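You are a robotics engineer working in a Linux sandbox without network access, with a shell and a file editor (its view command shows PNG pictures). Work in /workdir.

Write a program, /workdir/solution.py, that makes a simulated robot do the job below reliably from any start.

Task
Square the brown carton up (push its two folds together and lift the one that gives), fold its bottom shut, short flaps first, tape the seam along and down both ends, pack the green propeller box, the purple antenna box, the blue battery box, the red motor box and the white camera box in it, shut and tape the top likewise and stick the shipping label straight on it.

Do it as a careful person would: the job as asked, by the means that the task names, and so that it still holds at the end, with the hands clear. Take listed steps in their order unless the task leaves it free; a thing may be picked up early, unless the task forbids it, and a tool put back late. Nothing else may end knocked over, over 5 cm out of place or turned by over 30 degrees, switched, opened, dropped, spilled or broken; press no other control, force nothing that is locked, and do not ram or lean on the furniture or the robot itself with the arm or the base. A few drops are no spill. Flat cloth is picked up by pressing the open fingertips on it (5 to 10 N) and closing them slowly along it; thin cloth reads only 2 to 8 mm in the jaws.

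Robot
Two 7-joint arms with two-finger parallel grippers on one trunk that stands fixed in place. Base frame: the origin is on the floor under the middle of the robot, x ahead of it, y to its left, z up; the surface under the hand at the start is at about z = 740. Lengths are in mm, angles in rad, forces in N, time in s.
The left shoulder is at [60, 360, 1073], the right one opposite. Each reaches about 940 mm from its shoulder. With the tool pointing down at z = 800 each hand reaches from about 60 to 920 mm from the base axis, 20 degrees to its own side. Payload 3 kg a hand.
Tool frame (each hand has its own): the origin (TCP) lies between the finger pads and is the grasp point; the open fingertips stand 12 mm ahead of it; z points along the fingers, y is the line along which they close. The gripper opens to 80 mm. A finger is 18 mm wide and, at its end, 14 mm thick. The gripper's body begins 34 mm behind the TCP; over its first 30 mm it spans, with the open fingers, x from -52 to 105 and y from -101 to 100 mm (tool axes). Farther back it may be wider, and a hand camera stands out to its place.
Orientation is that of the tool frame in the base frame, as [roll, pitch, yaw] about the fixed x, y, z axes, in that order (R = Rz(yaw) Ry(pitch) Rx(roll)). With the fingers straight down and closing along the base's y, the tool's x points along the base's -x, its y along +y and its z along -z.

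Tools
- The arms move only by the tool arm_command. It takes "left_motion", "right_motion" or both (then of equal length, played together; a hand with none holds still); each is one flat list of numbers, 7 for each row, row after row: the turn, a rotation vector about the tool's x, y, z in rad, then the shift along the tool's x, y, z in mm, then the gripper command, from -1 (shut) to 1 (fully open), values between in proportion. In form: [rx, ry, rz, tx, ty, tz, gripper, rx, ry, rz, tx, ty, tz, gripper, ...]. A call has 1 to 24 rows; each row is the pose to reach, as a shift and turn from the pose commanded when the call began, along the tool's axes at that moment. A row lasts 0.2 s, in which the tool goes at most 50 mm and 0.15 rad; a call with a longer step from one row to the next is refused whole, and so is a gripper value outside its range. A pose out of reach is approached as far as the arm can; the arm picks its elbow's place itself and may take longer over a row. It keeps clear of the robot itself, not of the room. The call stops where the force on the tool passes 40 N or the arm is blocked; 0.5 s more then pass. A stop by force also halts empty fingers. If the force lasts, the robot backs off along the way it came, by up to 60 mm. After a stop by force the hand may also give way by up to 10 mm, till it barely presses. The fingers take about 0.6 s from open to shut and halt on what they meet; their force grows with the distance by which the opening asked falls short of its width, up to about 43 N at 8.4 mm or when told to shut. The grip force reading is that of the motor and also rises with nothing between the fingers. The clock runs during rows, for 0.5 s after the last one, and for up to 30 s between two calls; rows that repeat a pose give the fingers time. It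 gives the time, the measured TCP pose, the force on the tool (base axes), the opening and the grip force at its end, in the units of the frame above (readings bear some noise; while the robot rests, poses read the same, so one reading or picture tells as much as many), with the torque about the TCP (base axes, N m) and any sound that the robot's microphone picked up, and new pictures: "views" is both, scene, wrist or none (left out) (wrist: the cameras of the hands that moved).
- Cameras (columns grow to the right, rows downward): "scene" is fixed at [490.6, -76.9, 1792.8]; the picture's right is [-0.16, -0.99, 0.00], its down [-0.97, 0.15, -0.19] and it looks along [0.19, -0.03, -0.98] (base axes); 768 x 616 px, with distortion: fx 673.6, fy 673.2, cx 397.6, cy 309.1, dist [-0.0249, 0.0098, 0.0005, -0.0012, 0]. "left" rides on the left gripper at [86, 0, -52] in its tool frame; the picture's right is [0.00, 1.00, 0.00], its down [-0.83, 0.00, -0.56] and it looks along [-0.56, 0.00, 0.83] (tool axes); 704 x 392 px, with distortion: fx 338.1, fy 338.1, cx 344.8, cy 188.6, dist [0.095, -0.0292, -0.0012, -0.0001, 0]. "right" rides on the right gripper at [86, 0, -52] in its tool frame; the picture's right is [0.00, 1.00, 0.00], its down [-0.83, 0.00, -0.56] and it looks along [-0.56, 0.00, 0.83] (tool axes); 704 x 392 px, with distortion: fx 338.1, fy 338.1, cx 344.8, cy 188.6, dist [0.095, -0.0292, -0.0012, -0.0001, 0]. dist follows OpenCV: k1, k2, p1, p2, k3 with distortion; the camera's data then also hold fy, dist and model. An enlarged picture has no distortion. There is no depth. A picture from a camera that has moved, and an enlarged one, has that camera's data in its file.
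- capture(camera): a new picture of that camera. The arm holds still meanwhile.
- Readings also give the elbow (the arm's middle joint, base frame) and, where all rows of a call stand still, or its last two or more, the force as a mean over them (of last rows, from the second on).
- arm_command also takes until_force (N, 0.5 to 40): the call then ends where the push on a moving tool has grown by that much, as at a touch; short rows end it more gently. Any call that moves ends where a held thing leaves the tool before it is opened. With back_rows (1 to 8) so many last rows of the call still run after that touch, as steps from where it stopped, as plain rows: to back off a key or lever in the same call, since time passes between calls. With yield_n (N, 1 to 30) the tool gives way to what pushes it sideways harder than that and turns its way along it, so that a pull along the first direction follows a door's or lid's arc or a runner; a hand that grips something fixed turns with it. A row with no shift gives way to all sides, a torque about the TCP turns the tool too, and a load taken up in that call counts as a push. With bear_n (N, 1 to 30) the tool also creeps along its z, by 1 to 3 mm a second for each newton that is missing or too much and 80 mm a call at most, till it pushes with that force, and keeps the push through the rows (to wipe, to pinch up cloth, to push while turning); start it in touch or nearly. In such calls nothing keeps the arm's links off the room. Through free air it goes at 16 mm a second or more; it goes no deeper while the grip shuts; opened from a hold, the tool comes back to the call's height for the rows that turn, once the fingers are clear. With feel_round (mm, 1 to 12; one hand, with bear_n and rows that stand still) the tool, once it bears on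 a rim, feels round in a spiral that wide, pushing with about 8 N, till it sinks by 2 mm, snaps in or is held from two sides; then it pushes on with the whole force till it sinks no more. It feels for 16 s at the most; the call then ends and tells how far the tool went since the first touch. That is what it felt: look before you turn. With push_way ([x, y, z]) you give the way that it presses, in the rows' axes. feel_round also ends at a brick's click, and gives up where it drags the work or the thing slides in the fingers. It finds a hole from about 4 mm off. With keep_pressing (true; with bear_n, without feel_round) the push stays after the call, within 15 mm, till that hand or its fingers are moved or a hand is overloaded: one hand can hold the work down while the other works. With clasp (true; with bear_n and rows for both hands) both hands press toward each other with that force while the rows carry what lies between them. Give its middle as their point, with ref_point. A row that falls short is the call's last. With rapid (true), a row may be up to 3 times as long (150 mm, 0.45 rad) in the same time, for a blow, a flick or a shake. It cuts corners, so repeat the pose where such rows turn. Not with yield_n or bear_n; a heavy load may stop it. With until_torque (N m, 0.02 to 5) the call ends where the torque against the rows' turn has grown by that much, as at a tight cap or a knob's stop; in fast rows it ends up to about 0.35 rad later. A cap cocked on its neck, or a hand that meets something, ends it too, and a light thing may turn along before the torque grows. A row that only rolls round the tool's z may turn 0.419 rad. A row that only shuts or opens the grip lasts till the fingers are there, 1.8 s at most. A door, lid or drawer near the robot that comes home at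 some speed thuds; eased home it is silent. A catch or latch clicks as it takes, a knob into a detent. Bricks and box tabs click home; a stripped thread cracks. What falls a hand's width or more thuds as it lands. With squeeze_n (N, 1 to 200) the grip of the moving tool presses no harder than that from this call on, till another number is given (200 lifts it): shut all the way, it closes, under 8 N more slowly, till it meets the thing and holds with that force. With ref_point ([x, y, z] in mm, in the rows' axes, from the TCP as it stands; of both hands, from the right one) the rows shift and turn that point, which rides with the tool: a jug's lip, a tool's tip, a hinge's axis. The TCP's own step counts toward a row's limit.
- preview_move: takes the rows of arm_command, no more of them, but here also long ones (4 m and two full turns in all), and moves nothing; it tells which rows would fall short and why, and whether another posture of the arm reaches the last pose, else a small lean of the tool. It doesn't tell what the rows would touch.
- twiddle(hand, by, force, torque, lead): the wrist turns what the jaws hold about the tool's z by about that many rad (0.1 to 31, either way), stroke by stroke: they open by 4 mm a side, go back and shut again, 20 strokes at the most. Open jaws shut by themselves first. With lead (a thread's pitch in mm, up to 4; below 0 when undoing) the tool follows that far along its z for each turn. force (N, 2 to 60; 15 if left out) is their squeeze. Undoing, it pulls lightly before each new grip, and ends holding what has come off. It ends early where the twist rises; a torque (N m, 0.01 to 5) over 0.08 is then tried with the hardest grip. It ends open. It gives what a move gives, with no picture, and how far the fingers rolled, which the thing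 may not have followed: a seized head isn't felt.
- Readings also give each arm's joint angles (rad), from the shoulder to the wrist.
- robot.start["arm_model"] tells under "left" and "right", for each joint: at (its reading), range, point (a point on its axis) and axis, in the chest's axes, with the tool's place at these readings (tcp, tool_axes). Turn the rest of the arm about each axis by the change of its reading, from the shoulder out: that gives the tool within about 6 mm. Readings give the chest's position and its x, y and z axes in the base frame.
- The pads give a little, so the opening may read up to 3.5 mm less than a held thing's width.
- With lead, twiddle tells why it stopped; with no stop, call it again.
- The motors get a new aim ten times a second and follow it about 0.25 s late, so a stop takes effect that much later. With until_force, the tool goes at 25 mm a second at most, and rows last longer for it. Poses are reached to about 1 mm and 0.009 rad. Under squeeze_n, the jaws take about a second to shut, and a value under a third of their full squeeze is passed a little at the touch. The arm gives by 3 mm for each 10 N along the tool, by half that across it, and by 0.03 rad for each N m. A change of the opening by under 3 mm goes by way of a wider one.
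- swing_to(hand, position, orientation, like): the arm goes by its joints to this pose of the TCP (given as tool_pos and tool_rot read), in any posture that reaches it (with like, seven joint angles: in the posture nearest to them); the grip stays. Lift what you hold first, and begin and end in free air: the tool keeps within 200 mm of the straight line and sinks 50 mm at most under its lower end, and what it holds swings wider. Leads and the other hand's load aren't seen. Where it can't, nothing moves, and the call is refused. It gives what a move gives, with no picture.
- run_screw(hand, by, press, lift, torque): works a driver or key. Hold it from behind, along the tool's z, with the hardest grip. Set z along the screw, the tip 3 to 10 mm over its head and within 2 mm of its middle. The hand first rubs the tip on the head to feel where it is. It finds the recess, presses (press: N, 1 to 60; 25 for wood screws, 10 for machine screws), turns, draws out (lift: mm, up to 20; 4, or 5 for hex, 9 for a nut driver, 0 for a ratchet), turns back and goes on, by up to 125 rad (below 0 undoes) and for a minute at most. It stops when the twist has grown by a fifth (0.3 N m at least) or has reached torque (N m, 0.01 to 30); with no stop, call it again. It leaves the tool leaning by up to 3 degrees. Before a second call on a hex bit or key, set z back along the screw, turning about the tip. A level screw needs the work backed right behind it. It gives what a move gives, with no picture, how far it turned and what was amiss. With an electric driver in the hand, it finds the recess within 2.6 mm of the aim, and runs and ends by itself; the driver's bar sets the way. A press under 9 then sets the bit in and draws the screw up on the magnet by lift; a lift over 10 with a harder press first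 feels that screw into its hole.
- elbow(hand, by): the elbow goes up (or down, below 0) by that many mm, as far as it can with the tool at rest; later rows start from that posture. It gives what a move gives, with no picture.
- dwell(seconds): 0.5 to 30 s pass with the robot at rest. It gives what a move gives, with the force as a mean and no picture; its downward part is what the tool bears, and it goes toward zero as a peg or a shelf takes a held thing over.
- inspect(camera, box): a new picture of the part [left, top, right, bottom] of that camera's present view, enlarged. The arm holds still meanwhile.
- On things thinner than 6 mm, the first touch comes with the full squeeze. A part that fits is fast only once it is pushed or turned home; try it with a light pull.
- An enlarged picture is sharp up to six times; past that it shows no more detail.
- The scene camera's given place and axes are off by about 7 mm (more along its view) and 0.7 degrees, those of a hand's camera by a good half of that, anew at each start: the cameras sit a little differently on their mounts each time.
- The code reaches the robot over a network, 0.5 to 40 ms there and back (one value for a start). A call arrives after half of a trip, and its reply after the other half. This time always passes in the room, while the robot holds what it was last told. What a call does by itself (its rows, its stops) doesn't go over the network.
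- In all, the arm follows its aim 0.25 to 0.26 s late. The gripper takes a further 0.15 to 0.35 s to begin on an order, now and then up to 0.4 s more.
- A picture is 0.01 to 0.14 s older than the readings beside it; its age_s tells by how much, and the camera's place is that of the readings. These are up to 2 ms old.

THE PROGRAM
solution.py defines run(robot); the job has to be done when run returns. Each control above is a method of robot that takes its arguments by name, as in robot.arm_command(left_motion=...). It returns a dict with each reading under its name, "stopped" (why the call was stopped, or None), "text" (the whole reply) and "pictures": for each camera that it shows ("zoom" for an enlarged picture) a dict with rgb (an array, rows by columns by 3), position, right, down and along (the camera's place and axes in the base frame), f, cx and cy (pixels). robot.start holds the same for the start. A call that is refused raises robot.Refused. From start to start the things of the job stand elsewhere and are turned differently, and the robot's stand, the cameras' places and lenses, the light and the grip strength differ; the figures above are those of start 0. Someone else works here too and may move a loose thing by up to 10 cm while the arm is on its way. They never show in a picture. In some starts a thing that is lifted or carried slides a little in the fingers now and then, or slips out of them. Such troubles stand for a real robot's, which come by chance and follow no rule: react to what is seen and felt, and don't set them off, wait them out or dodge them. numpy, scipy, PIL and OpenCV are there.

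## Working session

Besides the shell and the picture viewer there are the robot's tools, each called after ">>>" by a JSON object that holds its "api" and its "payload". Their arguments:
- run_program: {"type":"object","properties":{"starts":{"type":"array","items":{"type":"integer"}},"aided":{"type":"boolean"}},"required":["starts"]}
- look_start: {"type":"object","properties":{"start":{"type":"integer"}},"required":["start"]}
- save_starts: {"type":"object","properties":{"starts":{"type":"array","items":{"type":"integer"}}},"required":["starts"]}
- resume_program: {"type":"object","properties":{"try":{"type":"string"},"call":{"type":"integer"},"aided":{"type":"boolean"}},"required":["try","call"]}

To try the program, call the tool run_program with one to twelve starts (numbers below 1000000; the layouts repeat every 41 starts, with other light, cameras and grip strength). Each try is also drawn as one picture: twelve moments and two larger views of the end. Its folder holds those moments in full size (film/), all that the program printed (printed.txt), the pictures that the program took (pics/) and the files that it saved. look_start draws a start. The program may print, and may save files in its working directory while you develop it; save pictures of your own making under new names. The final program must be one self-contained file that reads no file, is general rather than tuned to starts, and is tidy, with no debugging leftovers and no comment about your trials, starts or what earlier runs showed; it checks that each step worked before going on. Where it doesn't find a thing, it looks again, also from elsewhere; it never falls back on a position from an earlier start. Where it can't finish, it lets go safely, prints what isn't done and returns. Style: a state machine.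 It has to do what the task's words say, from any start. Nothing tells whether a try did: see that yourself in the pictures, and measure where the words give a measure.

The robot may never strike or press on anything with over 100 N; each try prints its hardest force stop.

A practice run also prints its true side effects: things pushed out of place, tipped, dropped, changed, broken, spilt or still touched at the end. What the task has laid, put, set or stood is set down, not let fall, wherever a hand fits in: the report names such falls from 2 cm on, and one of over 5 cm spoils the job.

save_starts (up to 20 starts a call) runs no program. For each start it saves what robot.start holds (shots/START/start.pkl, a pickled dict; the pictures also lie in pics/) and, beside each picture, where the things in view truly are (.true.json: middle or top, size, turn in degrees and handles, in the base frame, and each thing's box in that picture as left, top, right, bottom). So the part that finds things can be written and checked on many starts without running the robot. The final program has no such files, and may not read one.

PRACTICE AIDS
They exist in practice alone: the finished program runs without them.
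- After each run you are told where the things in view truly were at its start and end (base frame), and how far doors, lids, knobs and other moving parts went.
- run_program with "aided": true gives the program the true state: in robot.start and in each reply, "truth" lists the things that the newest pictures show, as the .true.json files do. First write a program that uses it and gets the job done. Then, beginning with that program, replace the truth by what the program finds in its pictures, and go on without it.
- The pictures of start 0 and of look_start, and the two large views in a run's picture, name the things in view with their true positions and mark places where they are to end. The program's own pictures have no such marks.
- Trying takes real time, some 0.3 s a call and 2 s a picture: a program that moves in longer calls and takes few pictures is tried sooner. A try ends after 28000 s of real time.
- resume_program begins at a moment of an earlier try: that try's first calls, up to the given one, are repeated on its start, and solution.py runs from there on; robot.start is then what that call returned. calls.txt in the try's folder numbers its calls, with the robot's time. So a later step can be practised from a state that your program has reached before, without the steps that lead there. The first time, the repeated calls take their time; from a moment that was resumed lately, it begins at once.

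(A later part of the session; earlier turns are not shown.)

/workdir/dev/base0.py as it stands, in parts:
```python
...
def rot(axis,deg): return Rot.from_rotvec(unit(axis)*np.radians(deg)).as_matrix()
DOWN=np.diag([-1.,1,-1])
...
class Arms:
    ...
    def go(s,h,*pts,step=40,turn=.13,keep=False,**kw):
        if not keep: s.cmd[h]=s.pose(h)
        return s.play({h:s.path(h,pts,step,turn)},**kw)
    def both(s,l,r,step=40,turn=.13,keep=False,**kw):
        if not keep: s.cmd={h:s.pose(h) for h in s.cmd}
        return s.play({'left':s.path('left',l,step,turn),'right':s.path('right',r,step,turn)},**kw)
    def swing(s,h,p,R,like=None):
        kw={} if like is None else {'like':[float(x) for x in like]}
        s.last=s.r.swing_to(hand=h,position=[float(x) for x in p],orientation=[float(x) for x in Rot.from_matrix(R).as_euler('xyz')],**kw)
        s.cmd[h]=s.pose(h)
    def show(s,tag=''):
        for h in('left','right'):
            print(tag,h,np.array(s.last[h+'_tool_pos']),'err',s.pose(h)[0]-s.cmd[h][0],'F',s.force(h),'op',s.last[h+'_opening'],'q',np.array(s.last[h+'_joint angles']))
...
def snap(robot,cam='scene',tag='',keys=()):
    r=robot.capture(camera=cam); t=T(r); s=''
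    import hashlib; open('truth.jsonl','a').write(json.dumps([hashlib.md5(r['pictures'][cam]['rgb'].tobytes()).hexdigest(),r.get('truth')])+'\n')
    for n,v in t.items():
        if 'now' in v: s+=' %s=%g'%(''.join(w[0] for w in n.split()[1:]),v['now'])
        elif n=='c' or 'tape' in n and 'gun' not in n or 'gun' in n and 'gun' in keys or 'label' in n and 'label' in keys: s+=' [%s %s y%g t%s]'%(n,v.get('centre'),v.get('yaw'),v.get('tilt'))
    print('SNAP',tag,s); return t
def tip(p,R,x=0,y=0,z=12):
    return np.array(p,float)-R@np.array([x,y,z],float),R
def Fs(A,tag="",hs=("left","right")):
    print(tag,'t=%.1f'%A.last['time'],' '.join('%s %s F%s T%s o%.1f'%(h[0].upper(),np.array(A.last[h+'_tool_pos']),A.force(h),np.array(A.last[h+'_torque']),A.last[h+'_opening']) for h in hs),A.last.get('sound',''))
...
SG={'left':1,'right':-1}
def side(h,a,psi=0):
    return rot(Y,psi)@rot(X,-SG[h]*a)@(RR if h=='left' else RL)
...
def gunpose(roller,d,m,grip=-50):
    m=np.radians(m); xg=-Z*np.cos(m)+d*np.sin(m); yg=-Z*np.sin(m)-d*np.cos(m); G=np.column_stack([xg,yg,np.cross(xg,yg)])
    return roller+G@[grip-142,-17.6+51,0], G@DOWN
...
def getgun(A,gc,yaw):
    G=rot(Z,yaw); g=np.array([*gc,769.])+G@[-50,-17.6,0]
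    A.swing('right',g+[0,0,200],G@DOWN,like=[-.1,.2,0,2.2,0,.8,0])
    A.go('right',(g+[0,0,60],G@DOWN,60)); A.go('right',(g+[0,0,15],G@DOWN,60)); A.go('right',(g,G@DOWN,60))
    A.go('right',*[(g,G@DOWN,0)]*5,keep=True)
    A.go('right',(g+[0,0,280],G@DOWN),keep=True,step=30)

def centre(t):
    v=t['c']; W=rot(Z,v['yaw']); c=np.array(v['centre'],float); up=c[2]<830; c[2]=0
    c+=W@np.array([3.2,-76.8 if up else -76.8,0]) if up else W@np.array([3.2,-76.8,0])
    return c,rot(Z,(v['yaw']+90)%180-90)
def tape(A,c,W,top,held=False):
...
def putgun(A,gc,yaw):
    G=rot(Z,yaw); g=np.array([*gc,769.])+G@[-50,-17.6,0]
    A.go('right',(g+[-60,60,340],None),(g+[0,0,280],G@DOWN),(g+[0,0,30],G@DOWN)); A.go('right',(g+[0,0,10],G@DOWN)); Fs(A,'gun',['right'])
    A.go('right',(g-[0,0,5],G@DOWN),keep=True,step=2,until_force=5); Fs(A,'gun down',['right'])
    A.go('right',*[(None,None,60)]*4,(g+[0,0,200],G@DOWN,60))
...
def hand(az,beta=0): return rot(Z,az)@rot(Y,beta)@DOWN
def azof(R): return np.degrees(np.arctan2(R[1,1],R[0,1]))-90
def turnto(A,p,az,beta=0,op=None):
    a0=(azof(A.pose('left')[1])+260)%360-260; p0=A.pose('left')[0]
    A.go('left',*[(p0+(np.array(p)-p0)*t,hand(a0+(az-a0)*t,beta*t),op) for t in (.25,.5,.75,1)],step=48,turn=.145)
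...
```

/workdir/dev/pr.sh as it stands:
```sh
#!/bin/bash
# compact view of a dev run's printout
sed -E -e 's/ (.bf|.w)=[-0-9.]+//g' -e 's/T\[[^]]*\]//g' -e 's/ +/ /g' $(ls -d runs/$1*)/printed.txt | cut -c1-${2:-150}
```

```bash
cd /workdir; tail -10 runs/037_start21/calls.txt | tr '\n' ';'; cat > dev/e19.py <<'E'
def longs2(A,c,W,hz):
    c=np.r_[c[:2],hz]
    def P(h,th,r,off=0,up=0,a=65):
        s=SG[h]; t=np.radians(th)
        d=np.array([0,-s*np.sin(t),np.cos(t)]); n=np.array([0,s*np.cos(t),np.sin(t)])
        return tip(c+Z*up+W@(X*82+Y*s*76.8+d*r+n*(1.8+off)),W@side(h,a),-9)+(6,)
    def to(seq,**kw):
        A.both([P('left',*q) for q in seq],[P('right',*q) for q in seq],**kw); Fs(A,str(seq[-1])); t=snap(A.r); return t
    to([(0,45,70,90),(0,45,30)]); A.show()
    to([(0,45,15)])
    to([(t,45) for t in range(0,91,10)]+[(90,45,-2)],keep=True,step=15)
    A.go('left',*[P('left',*q) for q in [(70,45),(45,45),(20,45),(0,45,15),(0,45,60,90)]],keep=True); snap(A.r)
    def H(th,off=0,up=0):
        t=np.radians(th); return tip(c+W@[-80,76.8-37*np.sin(t)+(1.8+off)*np.cos(t)-40,37*np.cos(t)+(1.8+off)*np.sin(t)+up],W@DOWN)+(80,)
    A.go('left',H(0,30,110),H(0,8,70)); A.show(); snap(A.r,'left'); A.go('left',H(0,8,0)); snap(A.r)
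    A.go('left',*[H(t) for t in range(0,91,10)],H(90,0,-7),keep=True,step=8); Fs(A,'hold1'); snap(A.r); snap(A.r,'left')
    A.go('right',P('right',90,45,15),P('right',0,45,70,110)); Fs(A); snap(A.r)
def run(robot):
    A=Arms(robot)
    c,W=centre(snap(robot)); print(c)
    longs2(A,c,W,843)
    c,W=centre(snap(robot)); print(c)
    getgun(A,(623,-503),19)
    A.go('right',gunpose(np.r_[c[:2],846+90]+W@X*150,-W@X,5)); Fs(A)
    tape(A,c,W,845,held=True)
    putgun(A,(623,-503),19)
    snap(robot)
E
cat dev/base0.py dev/e19.py > solution.py
```

```text
383 586.7 s arm_command;384 589.8 s arm_command;385 589.9 s capture;386 590.8 s arm_command;387 593.5 s swing_to;388 594.9 s arm_command;389 595.8 s arm_command;390 596.7 s arm_command;391 599.0 s arm_command;392 601.6 s arm_command;
```

>>> {"api": "resume_program", "payload": {"try": "runs/037_start21", "call": 385, "aided": true}}

```text
start 21: the program ran to its end; ended at 700 s after 67 calls; force stops 1, the hardest at 40 N; side effects: green propeller box was let fall 2 cm into its place; red motor box was let fall 2 cm into its place; picture: runs/038_start21/film.png
truly, at the start (base frame, mm): brown carton middle [638.0, -160.0, 742.0], turned -90.0 degrees; green propeller box middle [617.0, 77.0, 752.0], turned 122.0 degrees; brown carton inside top [593.0, -160.0, 818.0], turned -90.0 degrees; purple antenna box middle [625.0, 169.0, 753.0], turned 80.0 degrees; blue battery box middle [382.0, 27.0, 756.0], turned -137.0 degrees; red motor box middle [518.0, 18.0, 757.0], turned -85.0 degrees; white camera box middle [620.0, -10.0, 756.0], turned -17.0 degrees; shipping label middle [775.0, 52.0, 815.0], turned -67.0 degrees; brown carton back wall middle [639.0, -310.0, 751.0], turned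 to 178.0 degrees (shut 90.0, open 0.0); brown carton back bottom flap middle [550.0, -310.0, 751.0], turned to 0.0 degrees (shut 90.0, open 0.0); brown carton back top flap middle [728.0, -309.0, 751.0], turned to 0.0 degrees (shut 90.0, open 0.0); folded orange t-shirt middle [635.0, 353.0, 792.0], turned -90.0 degrees; brown carton front bottom flap middle [549.0, -160.0, 742.0], turned to 0.0 degrees (shut 90.0, open 0.0); brown carton left wall middle [638.0, -130.0, 748.0], turned to 2.0 degrees (shut 90.0, open 0.0); red tape gun middle [625.0, -505.0, 769.0], turned 19.0 degrees; brown carton left bottom flap middle [553.0, -130.0, 748.0], turned to 0.0 degrees (shut 90.0, open 0.0)
truly, at the end (base frame, mm): brown carton middle [581.0, -126.0, 792.0], turned 7.0 degrees; shipping label middle [775.0, 52.0, 815.0], turned -67.0 degrees; red tape gun middle [626.0, -508.0, 769.0], turned 19.0 degrees; brown carton front top flap middle [586.0, -164.0, 843.0], turned to 90.3 degrees (shut 90.0, open 0.0); brown carton right top flap middle [662.0, -194.0, 839.0], turned to 90.0 degrees (shut 90.0, open 0.0); brown carton left top flap middle [526.0, -209.0, 839.0], turned to 90.0 degrees (shut 90.0, open 0.0); brown carton back top flap middle [602.0, -240.0, 843.0], turned to 90.2 degrees (shut 90.0, open 0.0); brown carton front bottom flap middle [586.0, -164.0, 742.0], turned to 90.0 degrees (shut 90.0, open 0.0); brown carton right wall middle [700.0, -188.0, 792.0], turned to 87.6 degrees (shut 90.0, open 0.0); brown carton back wall middle [607.0, -277.0, 792.0], turned to 92.4 degrees (shut 90.0, open 0.0); brown carton left wall middle [488.0, -216.0, 792.0], turned to 87.6 degrees (shut 90.0, open 0.0); label feeder middle [805.0, 65.0, 777.0], turned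 -67.0 degrees; brown carton back bottom flap middle [602.0, -240.0, 742.0], turned to 90.0 degrees (shut 90.0, open 0.0); folded orange t-shirt middle [635.0, 352.0, 792.0], turned -90.0 degrees; folded orange t-shirt middle [636.0, 348.0, 771.0], turned -89.0 degrees; carton leaflet middle [913.0, -243.0, 873.0], turned -88.0 degrees
truly, parts that move: brown carton back wall turns from 90 (shut) to 0 (open) degrees: 178 at the start, 92.4 to 178 on the way, 92.4 at the end; brown carton back bottom flap turns from 90 (shut) to 0 (open) degrees: 0 at the start, 0 to 90 on the way, 90 at the end; brown carton back top flap turns from 90 (shut) to 0 (open) degrees: 0 at the start, -76.7 to 90.3 on the way, 90.2 at the end; brown carton front bottom flap turns from 90 (shut) to 0 (open) degrees: 0 at the start, 0 to 90.2 on the way, 90 at the end; brown carton left wall turns from 90 (shut) to 0 (open) degrees: 2 at the start, 2 to 87.6 on the way, 87.6 at the end; brown carton left bottom flap turns from 90 (shut) to 0 (open) degrees: 0 at the start, 0 to 89.9 on the way, 89.7 at the end; brown carton front top flap turns from 90 (shut) to 0 (open) degrees: -74.5 at the start, -74.5 to 90.3 on the way, 90.3 at the end; brown carton left top flap turns from 90 (shut) to 0 (open) degrees: 0 at the start, 0 to 105.5 on the way, 90 at the end
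93.54 -201.84    0.  ]
 t=622.6 L [ 515.2 -212.   857. ] F[-0.7  1.7 12.6] T[ 0.18 -0.02 -0.02] o79.8 R [ 790.3 -175.3 1127.5] F[ 0.6 -0.5 -3.7] T[-0.02  0.06  0.  ] o21.8 
[-136  -58    2] roller -136.3 -58.4 N -0.3 up 0.3 o 21.8 
[-128  -58    2] roller -127.5 -59.2 N -0.6 up 0.3 o 21.8 
[-125  -58    2] roller -125.1 -58.1 N -0.2 up 0.2 o 21.8 
[-122  -58    2] roller -121.9 -57.9 N 0.1 up -0.3 o 21.8 
[-119  -58    2] roller -121.1 -58.2 N -1.9 up 0.6 o 21.8 
[-116  -58    2] roller -119.8 -57.8 N -3.8 up -0.5 o 22.2 
[-116  -12    2] roller -119.7 -12.6 N -2.9 up -0.4 o 22.2 
[-104.    9.    2.] roller -106.2 12.0 N -3.7 up 6.3 o 22.1 
[-103.4    9.     2. ] roller -105.9 12.1 N -3.3 up 6.8 o 22.1 
[-72.4   8.1   2. ] roller -70.8 12.4 N 0.2 up 7.5 o 21.8 
[-40.4   7.5   2. ] roller -37.9 12.3 N -0.5 up 11.8 o 21.8 
[-7.4  8.6  2. ] roller -4.0 12.1 N -1.0 up 9.8 o 21.8 
SHORT left 20 [ 0.62  0.84  0.36  1.4  -0.32  0.97  1.2 ] time: 644.4 left_tool_pos: [515.0, -211.0, 867.0] left_tool_rot: [-3.14, -0.007, -3.002] left_contact_force: [0.1, -0.2, 0.3] left_torque: [0.0, -0.04, 0.03] left_opening: 79.8 left_grasp_force: 0.0 l
hold2 t=651.4 L [ 595.5 -137.3  857.3] F[-1.3  2.6 15.1] T[-0.08  0.02  0.01] o50.5 
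[ 22.6   9.  -14. ] roller 21.9 12.1 N -0.2 up 13.9 o 21.8 
[ 47.6  11.5 -28. ] roller 49.4 12.1 N 1.1 up 4.3 o 21.8 
[ 73.6  10.  -40. ] roller 73.8 11.9 N 0.6 up 4.8 o 21.8 
[ 99.6   9.  -50. ] roller 99.6 11.6 N 1.1 up 6.1 o 21.8 
[124.2 -14.9 -50. ] roller 124.9 -15.5 N 0.9 up -0.6 o 21.8 
[118.2 -14.9 -50. ] roller 122.4 -17.4 N 5.7 up 1.1 o 22.3 
[118.2 -28.9 -50. ] roller 122.1 -31.3 N 5.2 up -0.1 o 22.3 
[119.2 -42.9 -50. ] roller 122.4 -44.6 N 4.3 up 0.2 o 22.3 
[119.5 -56.9 -50. ] roller 122.2 -57.5 N 3.2 up 0.4 o 22.3 
[120.8 -56.9 -43. ] roller 122.1 -56.5 N 1.4 up -0.6 o 22.3 
[120.8 -56.9 -36. ] roller 124.2 -56.8 N 3.5 up -1.0 o 22.3 
[120.8 -56.9 -29. ] roller 126.5 -54.9 N 11.1 up 8.5 o 22.6 
[141.2 -56.9 -29. ] roller 142.8 -57.3 N 0.3 up 0.1 o 22.0 
STOP stopped in row 7 (left hand): the force on the tool passed its limit at 40 
[153.6  90.  -10. ] roller 154.7 89.1 N 0.6 up 0.1 o 22.3 
gun t=695.0 R [ 580.2 -537.5  778.9] F[-0.2  0.5 -3.7] T[-0.22  0.26 -0.01] o22.3 
STOP stopped in row 8 (right hand): the force on the tool changed by as much as 
gun down t=697.3 R [ 581.5 -540.7  768.3] F[-1.2  0.5 -2.5] T[-0.03  0.03  0.08] o22.3 
SNAP   [c [581.0, -126.0, 792.0] y7 t90] ftf=90.3 rtf=90 ltf=90 btf=90.2 fbf=90 rw=87.6 bw=92.4
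```

```bash
cd /workdir; dev/pr.sh 038 | head -48
```

```text
SNAP [c [580.0, -125.0, 792.0] y8 t90] ftf=13.2 btf=28.7 ltf=87.5 rtf=88.1
[ 593.86 -200.61 0. ]
(0, 45, 30) t=591.8 L [656.7 -76.2 899.5] F[0.2 0.2 0.2] o6.0 R [ 692.3 -302.4 903.5] F[-0.4 0. 0. ] o5.4 
SNAP [c [580.0, -125.0, 792.0] y8 t90] ftf=13.2 btf=28.7 rtf=88.1
 left [656.7 -76.2 899.5] err [-2.26 -1.55 -1.73] F [0.2 0.2 0.2] op 6.0 q [-0.07 0.84 0.74 1.72 1.34 0.45 0.84]
 right [ 692.3 -302.4 903.5] err [1.14 1.34 2.27] F [-0.4 0. 0. ] op 5.4 q [-0.31 0.73 0.16 1.62 0.96 1.43 0.79]
(0, 45, 15) t=592.6 L [662.1 -89.4 901.9] F[-0.3 -0.1 -0.2] o6.0 R [ 688.7 -288.5 900.4] F[-0.4 0.5 0. ] o5.4 
SNAP [c [580.0, -125.0, 792.0] y8 t90] btf=28.7 ftf=13.2 rtf=88.1 ltf=87.5
(90, 45, -2) t=595.6 L [ 671. -151.2 860.1] F[ 1.4 -0.7 4.3] o5.6 R [ 681. -226. 857.9] F[-0.8 -1.3 4.7] o5.4 
SNAP [c [581.0, -126.0, 792.0] y7 t90] rtf=89.7 btf=90 ftf=87.1 ltf=89.7
SNAP [c [581.0, -126.0, 792.0] y7 t90] rtf=89.7 btf=90 ftf=19 ltf=89.7
 left [ 506.5 -163.8 964.4] err [-1.65 1.79 2.4 ] F [0.1 0.1 0.8] op 79.5 q [ 0.54 0.56 0.4 1.6 -0.24 1.03 1.14]
 right [ 681.3 -226.3 857.9] err [0.83 1.39 1.87] F [0.3 0.7 4.9] op 5.4 q [-0.23 0.77 0.21 1.69 1.02 1.27 0.74]
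SNAP [c [581.0, -126.0, 792.0] y7 t90] rtf=89.7 btf=90 ftf=19 ltf=89.7
SNAP [c [581.0, -126.0, 792.0] y7 t90] rtf=89.7 ltf=89.7 ftf=19 btf=90
hold1 t=605.8 L [ 515. -211.7 856.9] F[ 0.4 3.6 11.2] o79.9 R [ 681. -226.3 857.9] F[-0.2 1.3 4. ] o5.5 
SNAP [c [581.0, -126.0, 792.0] y7 t90] ltf=89.7 rtf=89.7 btf=90 ftf=90
SNAP [c [581.0, -126.0, 792.0] y7 t90] ltf=89.7 rtf=89.7 btf=90 ftf=90
 t=607.6 L [ 515.1 -211.7 856.9] F[-1.4 5.1 12.6] o79.9 R [ 697.7 -345. 1012.9] F[0.1 0.9 0.3] o5.4 
SNAP [c [581.0, -126.0, 792.0] y7 t90] ltf=89.7 ftf=90 btf=89.9 rtf=89.7
SNAP [c [581.0, -126.0, 792.0] y7 t90] ltf=89.7 ftf=90 btf=89.9 rtf=89.7
[ 593.54 -201.84 0. ]
 t=622.6 L [ 515.2 -212. 857. ] F[-0.7 1.7 12.6] o79.8 R [ 790.3 -175.3 1127.5] F[ 0.6 -0.5 -3.7] o21.8 
[-136 -58 2] roller -136.3 -58.4 N -0.3 up 0.3 o 21.8 
[-128 -58 2] roller -127.5 -59.2 N -0.6 up 0.3 o 21.8 
[-125 -58 2] roller -125.1 -58.1 N -0.2 up 0.2 o 21.8 
[-122 -58 2] roller -121.9 -57.9 N 0.1 up -0.3 o 21.8 
[-119 -58 2] roller -121.1 -58.2 N -1.9 up 0.6 o 21.8 
[-116 -58 2] roller -119.8 -57.8 N -3.8 up -0.5 o 22.2 
[-116 -12 2] roller -119.7 -12.6 N -2.9 up -0.4 o 22.2 
[-104. 9. 2.] roller -106.2 12.0 N -3.7 up 6.3 o 22.1 
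[-103.4 9. 2. ] roller -105.9 12.1 N -3.3 up 6.8 o 22.1 
[-72.4 8.1 2. ] roller -70.8 12.4 N 0.2 up 7.5 o 21.8 
[-40.4 7.5 2. ] roller -37.9 12.3 N -0.5 up 11.8 o 21.8 
[-7.4 8.6 2. ] roller -4.0 12.1 N -1.0 up 9.8 o 21.8 
SHORT left 20 [ 0.62 0.84 0.36 1.4 -0.32 0.97 1.2 ] time: 644.4 left_tool_pos: [515.0, -211.0, 867.0] left_tool_rot: [-3.14, -0.007, -3.002] left_cont
hold2 t=651.4 L [ 595.5 -137.3 857.3] F[-1.3 2.6 15.1] o50.5 
[ 22.6 9. -14. ] roller 21.9 12.1 N -0.2 up 13.9 o 21.8 
[ 47.6 11.5 -28. ] roller 49.4 12.1 N 1.1 up 4.3 o 21.8 
[ 73.6 10. -40. ] roller 73.8 11.9 N 0.6 up 4.8 o 21.8 
[ 99.6 9. -50. ] roller 99.6 11.6 N 1.1 up 6.1 o 21.8 
[124.2 -14.9 -50. ] roller 124.9 -15.5 N 0.9 up -0.6 o 21.8 
[118.2 -14.9 -50. ] roller 122.4 -17.4 N 5.7 up 1.1 o 22.3 
[118.2 -28.9 -50. ] roller 122.1 -31.3 N 5.2 up -0.1 o 22.3 
[119.2 -42.9 -50. ] roller 122.4 -44.6 N 4.3 up 0.2 o 22.3 
[119.5 -56.9 -50. ] roller 122.2 -57.5 N 3.2 up 0.4 o 22.3 
[120.8 -56.9 -43. ] roller 122.1 -56.5 N 1.4 up -0.6 o 22.3 
[120.8 -56.9 -36. ] roller 124.2 -56.8 N 3.5 up -1.0 o 22.3 
```

View /workdir/runs/038_start21/film.png

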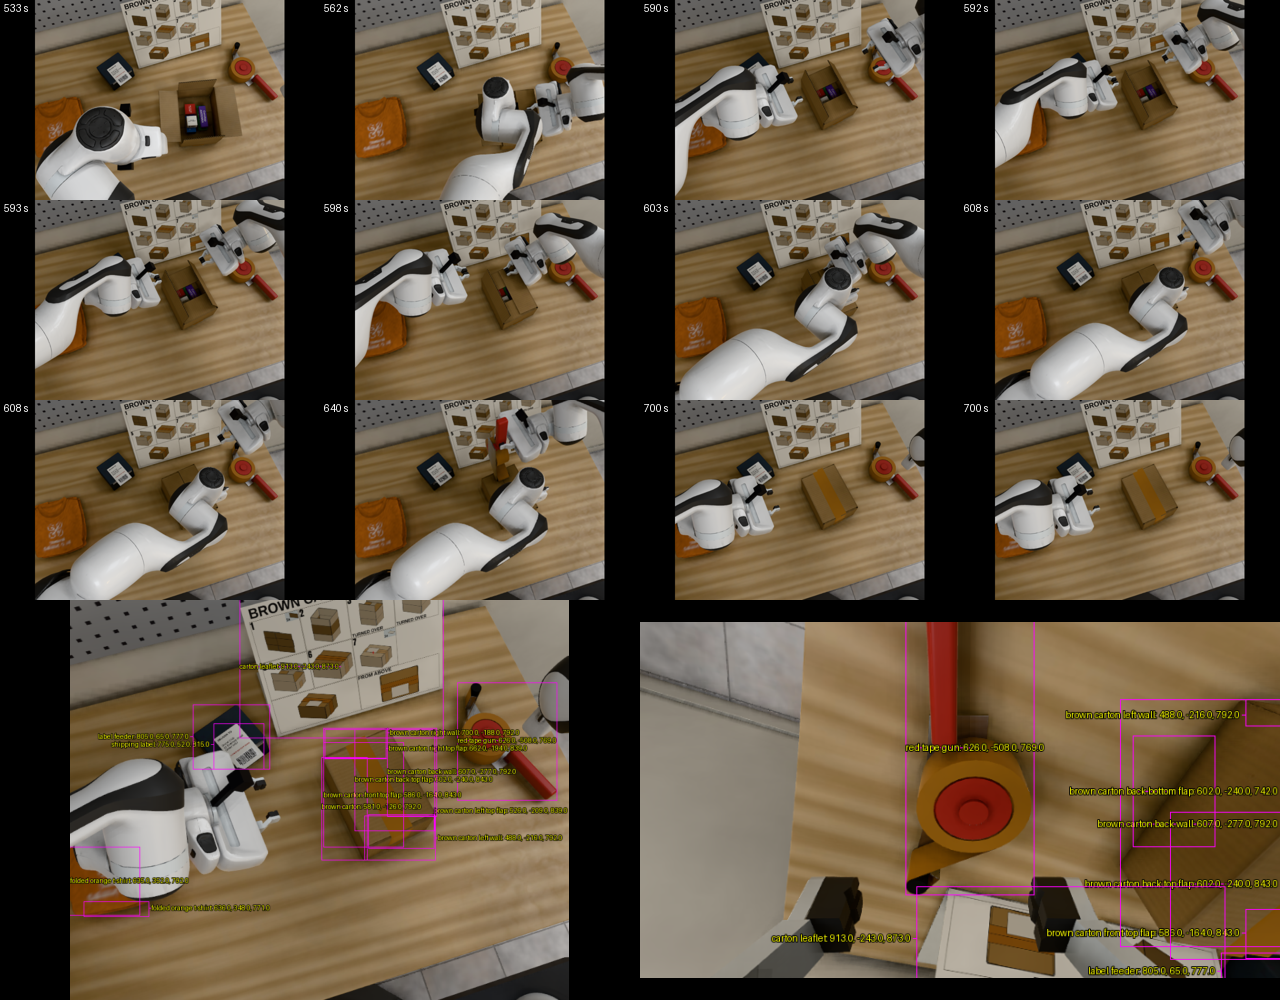

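```bash
cd /workdir; tail -3 runs/038_start21/calls.txt; ls runs/038_start21/pics | tail -12; cat dev/mk.py; python dev/mk.py dev/v.png 2 1 $(ls runs/038_start21/pics/*left.png | tail -2) $(ls runs/032_start21/pics/*left.png | head -1) $(ls runs/038_start21/pics/*left.png | head -2 | tail -1)
```

```text
450 697.3 s arm_command
451 700.3 s arm_command
452 700.3 s capture
457_left.json
457_left.png
459_scene.json
459_scene.png
460_scene.json
460_scene.png
500_left.json
500_left.png
502_left.json
502_left.png
510_scene.json
510_scene.png
import sys,cv2,numpy as np
# usage: mk.py out cols scale files...
out,cols,sc=sys.argv[1],int(sys.argv[2]),float(sys.argv[3])
ims=[cv2.imread(f) for f in sys.argv[4:]]
H=max(i.shape[0] for i in ims);W=max(i.shape[1] for i in ims)
ims2=[]
for i,f in zip(ims,sys.argv[4:]):
    j=np.zeros((H,W,3),np.uint8);j[:i.shape[0],:i.shape[1]]=i
    cv2.putText(j,f.split('/')[-1][:-4],(5,22),0,.7,(0,255,255),2);ims2.append(j)
while len(ims2)%cols: ims2.append(np.zeros((H,W,3),np.uint8))
m=np.vstack([np.hstack(ims2[k:k+cols]) for k in range(0,len(ims2),cols)])
cv2.imwrite(out,cv2.resize(m,None,fx=sc,fy=sc,interpolation=cv2.INTER_AREA))
```

View /workdir/dev/v.png

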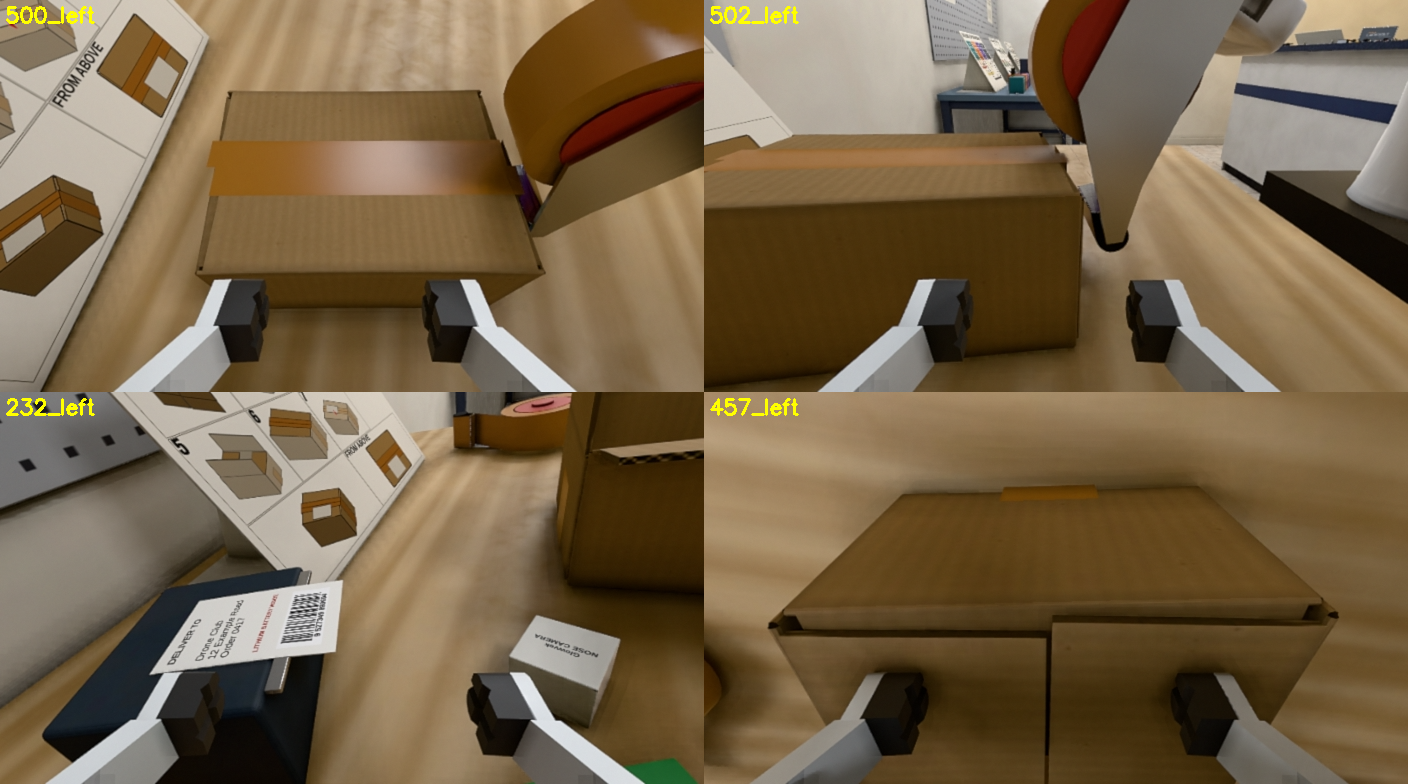

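```bash
cd /workdir; cat > dev/e20.py <<'E'
def lab(t): print('   ',[{k:w for k,w in v.items() if k not in('box','name')} for n,v in t.items() if 'label' in n])
def run(robot):
    A=Arms(robot)
    c,W=centre(snap(robot)); print(c); az=azof(W@DOWN)
    A.swing('right',c+W@[110,0,960],hand(az+180,0),like=[-.1,.6,.2,1.7,0,1,-2.8]); A.go('right',(c+W@[110,0,880],None)); snap(robot,'right')
    A.go('right',(c+W@[110,0,1000],None),([500,-480,1080],None))
    A.swing('left',c+W@[-130,0,960],hand(az,0),like=[.54,.56,.4,1.6,-.24,1.03,1.14]); A.go('left',(c+W@[-130,0,870],None,80)); snap(robot,'left')
    A.go('left',(c+W@[-130,0,1000],None))
    L=np.array([775,52,815.]); la=23; R=hand(la-180,30); u=rot(Z,la)@X
    g=tip(L-u*47-Z*6,R,-9)[0]
    turnto(A,g+[0,0,150]-u*30,la-180,30,78); A.show(); lab(snap(robot,'left'))
    A.go('left',(g+Z*50,R)); lab(snap(robot,'left')); A.go('left',(g+Z*15,R)); A.go('left',(g,R),step=5); Fs(A,'at',['left']); lab(snap(robot,'left'))
    A.go('left',*[(g,R,0)]*8,keep=True,squeeze_n=4); Fs(A,'pinch',['left']); lab(snap(robot,'left'))
    for k in (20,45,80,110):
        A.go('left',(g-u*k+Z*2,R),keep=True,step=6); Fs(A,'pull',['left']); lab(snap(robot,'left'))
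    A.go('left',(g-u*110+Z*100,R),keep=True,step=20); lab(snap(robot,'left')); snap(robot)
E
cat dev/base0.py dev/e20.py > solution.py
```

```text
(no output)
```

>>> {"api": "resume_program", "payload": {"try": "runs/038_start21", "call": 452, "aided": true}}

```text
start 21: the program ran to its end; ended at 738 s after 29 calls; force stops 0; side effects: green propeller box was let fall 2 cm into its place; red motor box was let fall 2 cm into its place; picture: runs/039_start21/film.png
truly, at the start (base frame, mm): brown carton middle [638.0, -160.0, 742.0], turned -90.0 degrees; green propeller box middle [617.0, 77.0, 752.0], turned 122.0 degrees; brown carton inside top [593.0, -160.0, 818.0], turned -90.0 degrees; purple antenna box middle [625.0, 169.0, 753.0], turned 80.0 degrees; blue battery box middle [382.0, 27.0, 756.0], turned -137.0 degrees; red motor box middle [518.0, 18.0, 757.0], turned -85.0 degrees; white camera box middle [620.0, -10.0, 756.0], turned -17.0 degrees; shipping label middle [775.0, 52.0, 815.0], turned -67.0 degrees; brown carton back wall middle [639.0, -310.0, 751.0], turned to 178.0 degrees (shut 90.0, open 0.0); brown carton back bottom flap middle [550.0, -310.0, 751.0], turned to 0.0 degrees (shut 90.0, open 0.0); brown carton back top flap middle [728.0, -309.0, 751.0], turned to 0.0 degrees (shut 90.0, open 0.0); folded orange t-shirt middle [635.0, 353.0, 792.0], turned -90.0 degrees; brown carton front bottom flap middle [549.0, -160.0, 742.0], turned to 0.0 degrees (shut 90.0, open 0.0); brown carton left wall middle [638.0, -130.0, 748.0], turned to 2.0 degrees (shut 90.0, open 0.0); red tape gun middle [625.0, -505.0, 769.0], turned 19.0 degrees; brown carton left bottom flap middle [553.0, -130.0, 748.0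], turned to 0.0 degrees (shut 90.0, open 0.0)
truly, at the end (base frame, mm): brown carton middle [581.0, -126.0, 792.0], turned 8.0 degrees; shipping label middle [764.0, 47.0, 814.0], turned -67.0 degrees; brown carton front top flap middle [586.0, -164.0, 843.0], turned to 90.3 degrees (shut 90.0, open 0.0); brown carton right top flap middle [662.0, -194.0, 839.0], turned to 90.0 degrees (shut 90.0, open 0.0); brown carton right wall middle [700.0, -188.0, 792.0], turned to 87.6 degrees (shut 90.0, open 0.0); label feeder middle [805.0, 65.0, 777.0], turned -67.0 degrees; brown carton left top flap middle [526.0, -209.0, 839.0], turned to 90.0 degrees (shut 90.0, open 0.0); brown carton back top flap middle [602.0, -240.0, 843.0], turned to 90.2 degrees (shut 90.0, open 0.0); brown carton left wall middle [488.0, -216.0, 792.0], turned to 87.6 degrees (shut 90.0, open 0.0); brown carton back wall middle [607.0, -277.0, 792.0], turned to 92.4 degrees (shut 90.0, open 0.0); red tape gun middle [626.0, -506.0, 769.0], turned 19.0 degrees; carton leaflet middle [913.0, -243.0, 873.0], turned -88.0 degrees; folded orange t-shirt middle [635.0, 352.0, 792.0], turned -90.0 degrees; folded orange t-shirt middle [636.0, 348.0, 771.0], turned -89.0 degrees; folded orange t-shirt middle [635.0, 354.0, 750.0], turned -91.0 degrees
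truly, parts that move: brown carton back wall turns from 90 (shut) to 0 (open) degrees: 178 at the start, 92.4 to 178 on the way, 92.4 at the end; brown carton back bottom flap turns from 90 (shut) to 0 (open) degrees: 0 at the start, 0 to 90 on the way, 90 at the end; brown carton back top flap turns from 90 (shut) to 0 (open) degrees: 0 at the start, 0 to 90.3 on the way, 90.2 at the end; brown carton front bottom flap turns from 90 (shut) to 0 (open) degrees: 0 at the start, 0 to 90 on the way, 90 at the end; brown carton left wall turns from 90 (shut) to 0 (open) degrees: 2 at the start, 2 to 87.6 on the way, 87.6 at the end; brown carton left bottom flap turns from 90 (shut) to 0 (open) degrees: 0 at the start, 0 to 0 on the way, 0 at the end; brown carton front top flap turns from 90 (shut) to 0 (open) degrees: 13.2 at the start, 13.2 to 90.3 on the way, 90.3 at the end; brown carton right top flap turns from 90 (shut) to 0 (open) degrees: 88.1 at the start, 88.1 to 90 on the way, 90 at the end
t90] rw=87.6 rtf=90 ftf=90.3 btf=90.2 ltf=90 bw=92.4 lw=87.6
    [{'centre': [775.0, 52.0, 815.0], 'size': [62.0, 100.0, 0.0], 'yaw': -67.0, 'tilt': 0, 'foot_top_z': [814.0, 816.0]}, {'centre': [805.0, 65.0, 777.0], 'size': [120.0, 118.0, 75.0], 'yaw': -67.0, 'tilt': 0, 'foot_top_z': [740.0, 815.0]}]
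pull t=729.8 L [715.2  25.7 824.9] F[-0.8 -0.6 -0.2] T[-0.03  0.04 -0.02] o46.1 
SNAP   [c [581.0, -126.0, 792.0] y8 t90] rw=87.6 rtf=90 ftf=90.3 btf=90.2 ltf=90 bw=92.4 lw=87.6
    [{'centre': [766.0, 51.0, 829.0], 'size': [62.0, 100.0, 0.0], 'yaw': -67.0, 'tilt': 27, 'foot_top_z': [815.0, 842.0]}, {'centre': [805.0, 65.0, 777.0], 'size': [120.0, 118.0, 75.0], 'yaw': -67.0, 'tilt': 0, 'foot_top_z': [740.0, 815.0]}]
STOP stopped in row 4 (left hand): the held thing left the tool; the commanded p
pull t=731.1 L [703.5  21.3 825.3] F[ 0.2 -0.9 -1.1] T[-0.04  0.    0.  ] o25.3 
SNAP   [c [581.0, -126.0, 792.0] y8 t90] rw=87.6 rtf=90 ftf=90.3 btf=90.2 ltf=90 bw=92.4 lw=87.6
    [{'centre': [764.0, 47.0, 814.0], 'size': [62.0, 100.0, 0.0], 'yaw': -67.0, 'tilt': 3, 'foot_top_z': [811.0, 817.0]}, {'centre': [805.0, 65.0, 777.0], 'size': [120.0, 118.0, 75.0], 'yaw': -67.0, 'tilt': 0, 'foot_top_z': [740.0, 815.0]}]
pull t=733.5 L [659.9   1.6 826.3] F[ 0.3 -0.4  0.4] T[-0.02 -0.03  0.02] o0.1 
SNAP   [c [581.0, -126.0, 792.0] y8 t90] ftf=90.3 rtf=90 rw=87.6 btf=90.2 ltf=90 lw=87.6 bw=92.4
    [{'centre': [764.0, 47.0, 814.0], 'size': [62.0, 100.0, 0.0], 'yaw': -67.0, 'tilt': 3, 'foot_top_z': [811.0, 817.0]}, {'centre': [805.0, 65.0, 777.0], 'size': [120.0, 118.0, 75.0], 'yaw': -67.0, 'tilt': 0, 'foot_top_z': [740.0, 815.0]}]
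pull t=735.1 L [631.9  -9.4 825.8] F[ 0.3  0.3 -0.1] T[ 0.01 -0.01 -0.01] o0.1 
SNAP   [c [581.0, -126.0, 792.0] y8 t90] ftf=90.3 fbf=90 rtf=90 rw=87.6 ltf=90 btf=90.2 lw=87.6 bw=92.4
    [{'centre': [764.0, 47.0, 814.0], 'size': [62.0, 100.0, 0.0], 'yaw': -67.0, 'tilt': 3, 'foot_top_z': [811.0, 817.0]}, {'centre': [805.0, 65.0, 777.0], 'size': [120.0, 118.0, 75.0], 'yaw': -67.0, 'tilt': 0, 'foot_top_z': [740.0, 815.0]}]
SNAP   [c [581.0, -126.0, 792.0] y8 t90] ftf=90.3 rtf=90 rw=87.6 ltf=90 btf=90.2 lw=87.6 bw=92.4
    [{'centre': [764.0, 47.0, 814.0], 'size': [62.0, 100.0, 0.0], 'yaw': -67.0, 'tilt': 3, 'foot_top_z': [811.0, 817.0]}, {'centre': [805.0, 65.0, 777.0], 'size': [120.0, 118.0, 75.0], 'yaw': -67.0, 'tilt': 0, 'foot_top_z': [740.0, 815.0]}]
SNAP   [c [581.0, -126.0, 792.0] y8 t90] ftf=90.3 rtf=90 rw=87.6 ltf=90 btf=90.2 lw=87.6 bw=92.4
```

```bash
cd /workdir; dev/pr.sh 039 200 | grep -v ^SNAP; F=($(ls runs/039_start21/pics/*left.png)); python dev/mk.py dev/v.png 2 1 runs/039_start21/pics/*right.png ${F[0]} ${F[3]} ${F[4]} ${F[6]} ${F[9]}
```

```text
[ 594.86 -201.61 0. ]
 left [706.7 23.6 971.9] err [ 0.93 0.99 -1.99] F [ 0.1 -0.3 0.2] op 79.9 q [ 0.08 0.61 0.56 1.64 -1. 0.88 -1.6 ]
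 right [ 501.3 -479. 1079.2] err [ 1.3 1. -0.8] F [-1. -0.2 -0.2] op 60.1 q [-0.33 -0.28 0.06 2.35 0.02 1.06 -3.56]
 [{'centre': [775.0, 52.0, 815.0], 'size': [62.0, 100.0, 0.0], 'yaw': -67.0, 'tilt': 0, 'foot_top_z': [814.0, 816.0]}, {'centre': [805.0, 65.0, 777.0], 'size': [120.0, 118.0, 75.0], 'yaw': -67.0, 'til
 [{'centre': [775.0, 52.0, 815.0], 'size': [62.0, 100.0, 0.0], 'yaw': -67.0, 'tilt': 0, 'foot_top_z': [814.0, 816.0]}, {'centre': [805.0, 65.0, 777.0], 'size': [120.0, 118.0, 75.0], 'yaw': -67.0, 'til
at t=723.7 L [732.7 34.8 823. ] F[ 0.6 0.1 -0.6] o79.9 
 [{'centre': [775.0, 52.0, 815.0], 'size': [62.0, 100.0, 0.0], 'yaw': -67.0, 'tilt': 0, 'foot_top_z': [814.0, 816.0]}, {'centre': [805.0, 65.0, 777.0], 'size': [120.0, 118.0, 75.0], 'yaw': -67.0, 'til
pinch t=727.3 L [733.3 33.8 823.5] F[ 1.7 -3.1 0. ] o62.1 
 [{'centre': [775.0, 52.0, 815.0], 'size': [62.0, 100.0, 0.0], 'yaw': -67.0, 'tilt': 0, 'foot_top_z': [814.0, 816.0]}, {'centre': [805.0, 65.0, 777.0], 'size': [120.0, 118.0, 75.0], 'yaw': -67.0, 'til
pull t=729.8 L [715.2 25.7 824.9] F[-0.8 -0.6 -0.2] o46.1 
 [{'centre': [766.0, 51.0, 829.0], 'size': [62.0, 100.0, 0.0], 'yaw': -67.0, 'tilt': 27, 'foot_top_z': [815.0, 842.0]}, {'centre': [805.0, 65.0, 777.0], 'size': [120.0, 118.0, 75.0], 'yaw': -67.0, 'ti
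STOP stopped in row 4 (left hand): the held thing left the tool; the commanded p
pull t=731.1 L [703.5 21.3 825.3] F[ 0.2 -0.9 -1.1] o25.3 
 [{'centre': [764.0, 47.0, 814.0], 'size': [62.0, 100.0, 0.0], 'yaw': -67.0, 'tilt': 3, 'foot_top_z': [811.0, 817.0]}, {'centre': [805.0, 65.0, 777.0], 'size': [120.0, 118.0, 75.0], 'yaw': -67.0, 'til
pull t=733.5 L [659.9 1.6 826.3] F[ 0.3 -0.4 0.4] o0.1 
 [{'centre': [764.0, 47.0, 814.0], 'size': [62.0, 100.0, 0.0], 'yaw': -67.0, 'tilt': 3, 'foot_top_z': [811.0, 817.0]}, {'centre': [805.0, 65.0, 777.0], 'size': [120.0, 118.0, 75.0], 'yaw': -67.0, 'til
pull t=735.1 L [631.9 -9.4 825.8] F[ 0.3 0.3 -0.1] o0.1 
 [{'centre': [764.0, 47.0, 814.0], 'size': [62.0, 100.0, 0.0], 'yaw': -67.0, 'tilt': 3, 'foot_top_z': [811.0, 817.0]}, {'centre': [805.0, 65.0, 777.0], 'size': [120.0, 118.0, 75.0], 'yaw': -67.0, 'til
 [{'centre': [764.0, 47.0, 814.0], 'size': [62.0, 100.0, 0.0], 'yaw': -67.0, 'tilt': 3, 'foot_top_z': [811.0, 817.0]}, {'centre': [805.0, 65.0, 777.0], 'size': [120.0, 118.0, 75.0], 'yaw': -67.0, 'til
```

View /workdir/dev/v.png

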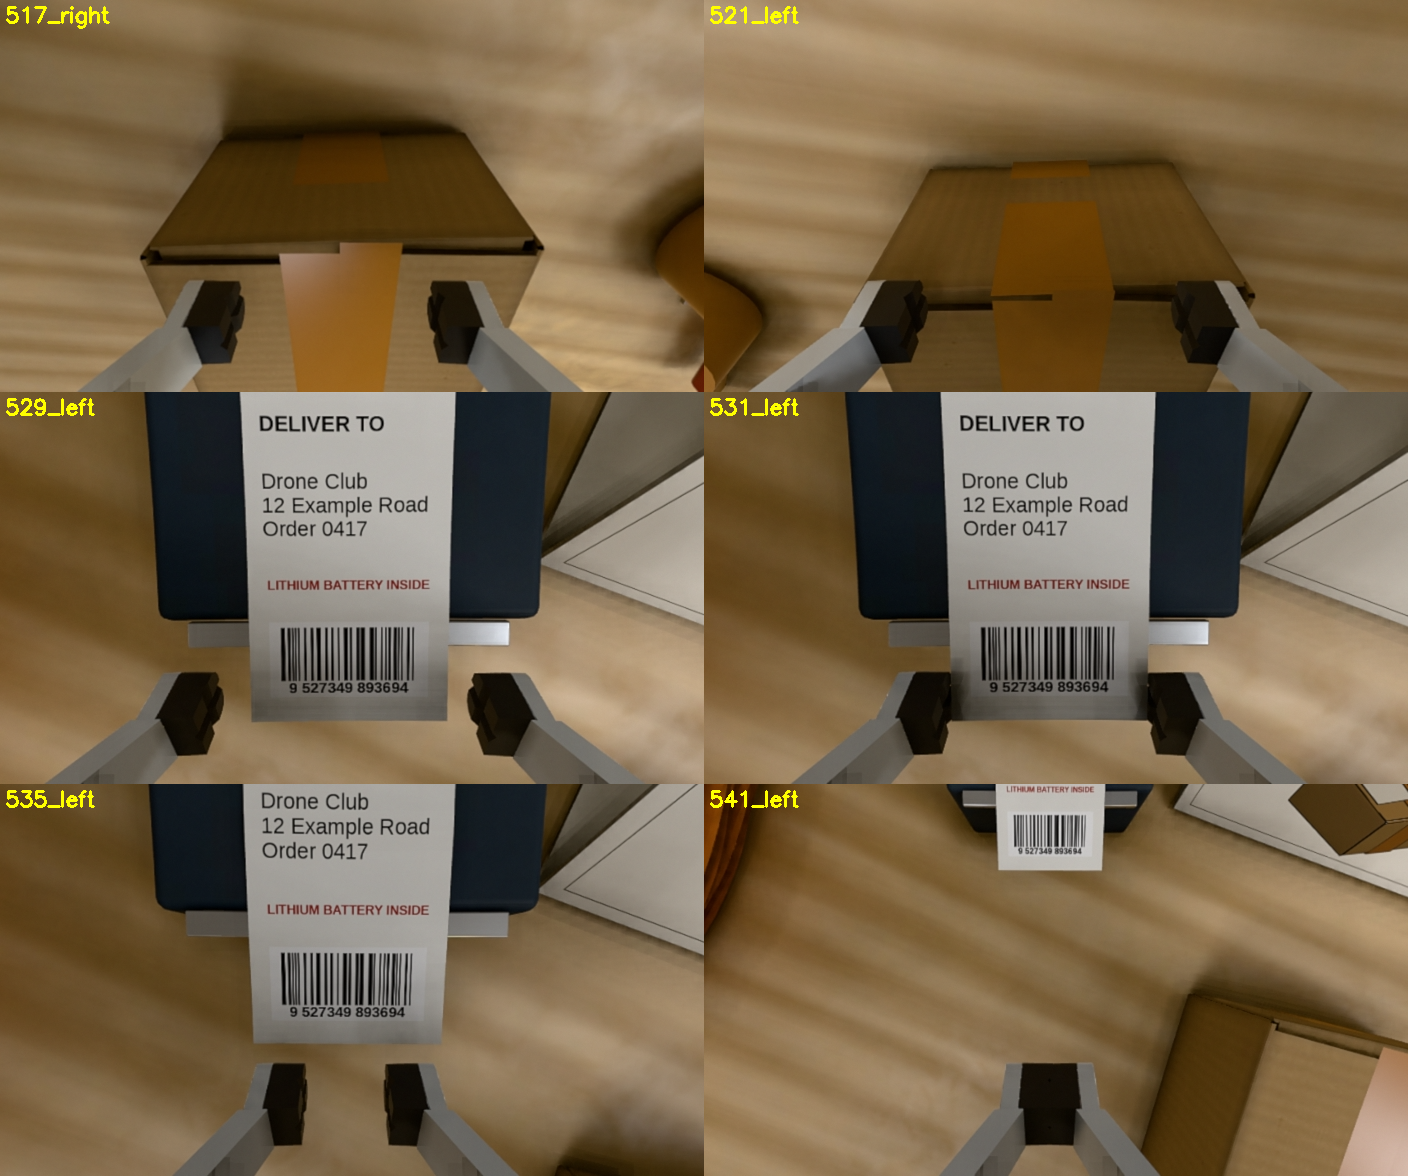

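```bash
cd /workdir; python - <<'E'
import cv2,numpy as np
a=cv2.imread('runs/039_start21/pics/529_left.png')[265:375,140:260]; b=cv2.imread('runs/039_start21/pics/535_left.png')[265:375,230:350];c=cv2.imread('runs/039_start21/pics/533_left.png')[:392,130:570]
g=lambda i:(255*(i/255.)**.5).astype(np.uint8)
m=np.hstack([cv2.resize(g(a),(480,440),interpolation=cv2.INTER_CUBIC),cv2.resize(g(b),(480,440),interpolation=cv2.INTER_CUBIC),cv2.resize(c,(480,440))])
cv2.imwrite('dev/v.png',m)
E
for r in 026 027 028 029 030 031; do echo == $r; grep "roller" runs/${r}_start21/printed.txt | head -11 | cut -c1-70; done; awk '$2>620 && $2<640' runs/038_start21/calls.txt | tr '\n' ';'; awk '$2>718 && $2<728' runs/039_start21/calls.txt | tr '\n' ';'
```

```text
== 026
== 027
== 028
== 029
     roller 98.5 9.6 lat 0.6
     roller 116.1 4.0 lat 1.9
     roller 125.0 6.4 lat 2.4
     roller 124.4 -5.9 lat 1.8
     roller 120.2 -6.0 lat 2.4
     roller 119.7 -7.8 lat 2.3
     roller 118.3 -7.9 lat 2.4
     roller 115.4 -7.4 lat 2.1
     roller 111.3 -11.1 lat 4.0
     roller 109.4 -32.4 lat 4.6
     roller 110.0 -48.6 lat 4.5
== 030
[100   8 -48] roller 99.2 9.4 N -0.2 up 7.5 T -0.73 o 22.1 
[125.6 -25.  -50. ] roller 127.2 -26.2 N 0.5 up 0.1 T 0.03 o 22.1 
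[123.6 -25.  -50. ] roller 125.0 -26.4 N -0.1 up 0.6 T 0.02 o 22.1 
[121.6 -25.  -50. ] roller 122.6 -26.5 N 0.5 up 0.1 T 0.02 o 22.1 
[119.6 -25.  -50. ] roller 121.7 -28.1 N 1.1 up 0.1 T 0.21 o 22.1 
[117.6 -25.  -50. ] roller 121.0 -28.8 N 3.8 up 0.9 T 0.40 o 22.1 
[117.6 -28.  -50. ] roller 121.2 -31.1 N 2.3 up 1.0 T 0.35 o 22.1 
[117.6 -32.  -50. ] roller 121.0 -35.4 N 4.0 up 0.5 T 0.48 o 22.1 
[117.6 -36.  -50. ] roller 120.9 -39.9 N 4.4 up -0.1 T 0.48 o 22.1 
[117.6 -40.  -50. ] roller 120.8 -43.6 N 3.5 up 0.7 T 0.42 o 21.7 
[117.6 -44.  -50. ] roller 120.4 -47.2 N 2.7 up 1.7 T 0.36 o 21.7 
== 031
[-136  -58    2] roller -130.5 -60.3 N -0.9 up 0.1 o 22.1 
[-128  -58    2] roller -128.7 -57.1 N -0.1 up 0.1 o 22.1 
[-125  -58    2] roller -125.8 -55.6 N 0.6 up 0.0 o 22.1 
[-122  -58    2] roller -123.5 -54.7 N -0.5 up -1.0 o 22.1 
[-119  -58    2] roller -119.7 -54.4 N -0.6 up 1.0 o 22.1 
[-116  -58    2] roller -117.5 -54.5 N -0.5 up 0.1 o 22.1 
[-113  -58    2] roller -114.7 -54.7 N 0.4 up 0.3 o 22.1 
[-110  -58    2] roller -114.7 -55.1 N -1.4 up 0.6 o 22.1 
[-107  -58    2] roller -113.8 -55.3 N -3.8 up -0.7 o 22.1 
[-107  -12    2] roller -113.5 -9.1 N -3.3 up 0.3 o 22.1 
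[-95.   9.   2.] roller -96.2 12.0 N 0.4 up -0.5 o 22.1 
411 622.6 s arm_command;412 624.7 s arm_command;413 626.0 s arm_command;414 627.4 s arm_command;415 628.7 s arm_command;416 630.1 s arm_command;417 631.4 s arm_command;418 634.1 s arm_command;419 636.7 s arm_command;420 638.0 s arm_command;421 639.8 s arm_command;462 720.2 s arm_command;463 720.2 s capture;464 721.5 s arm_command;465 721.5 s capture;466 722.4 s arm_command;467 723.7 s arm_command;468 723.8 s capture;469 727.3 s arm_command;470 727.4 s capture;
```

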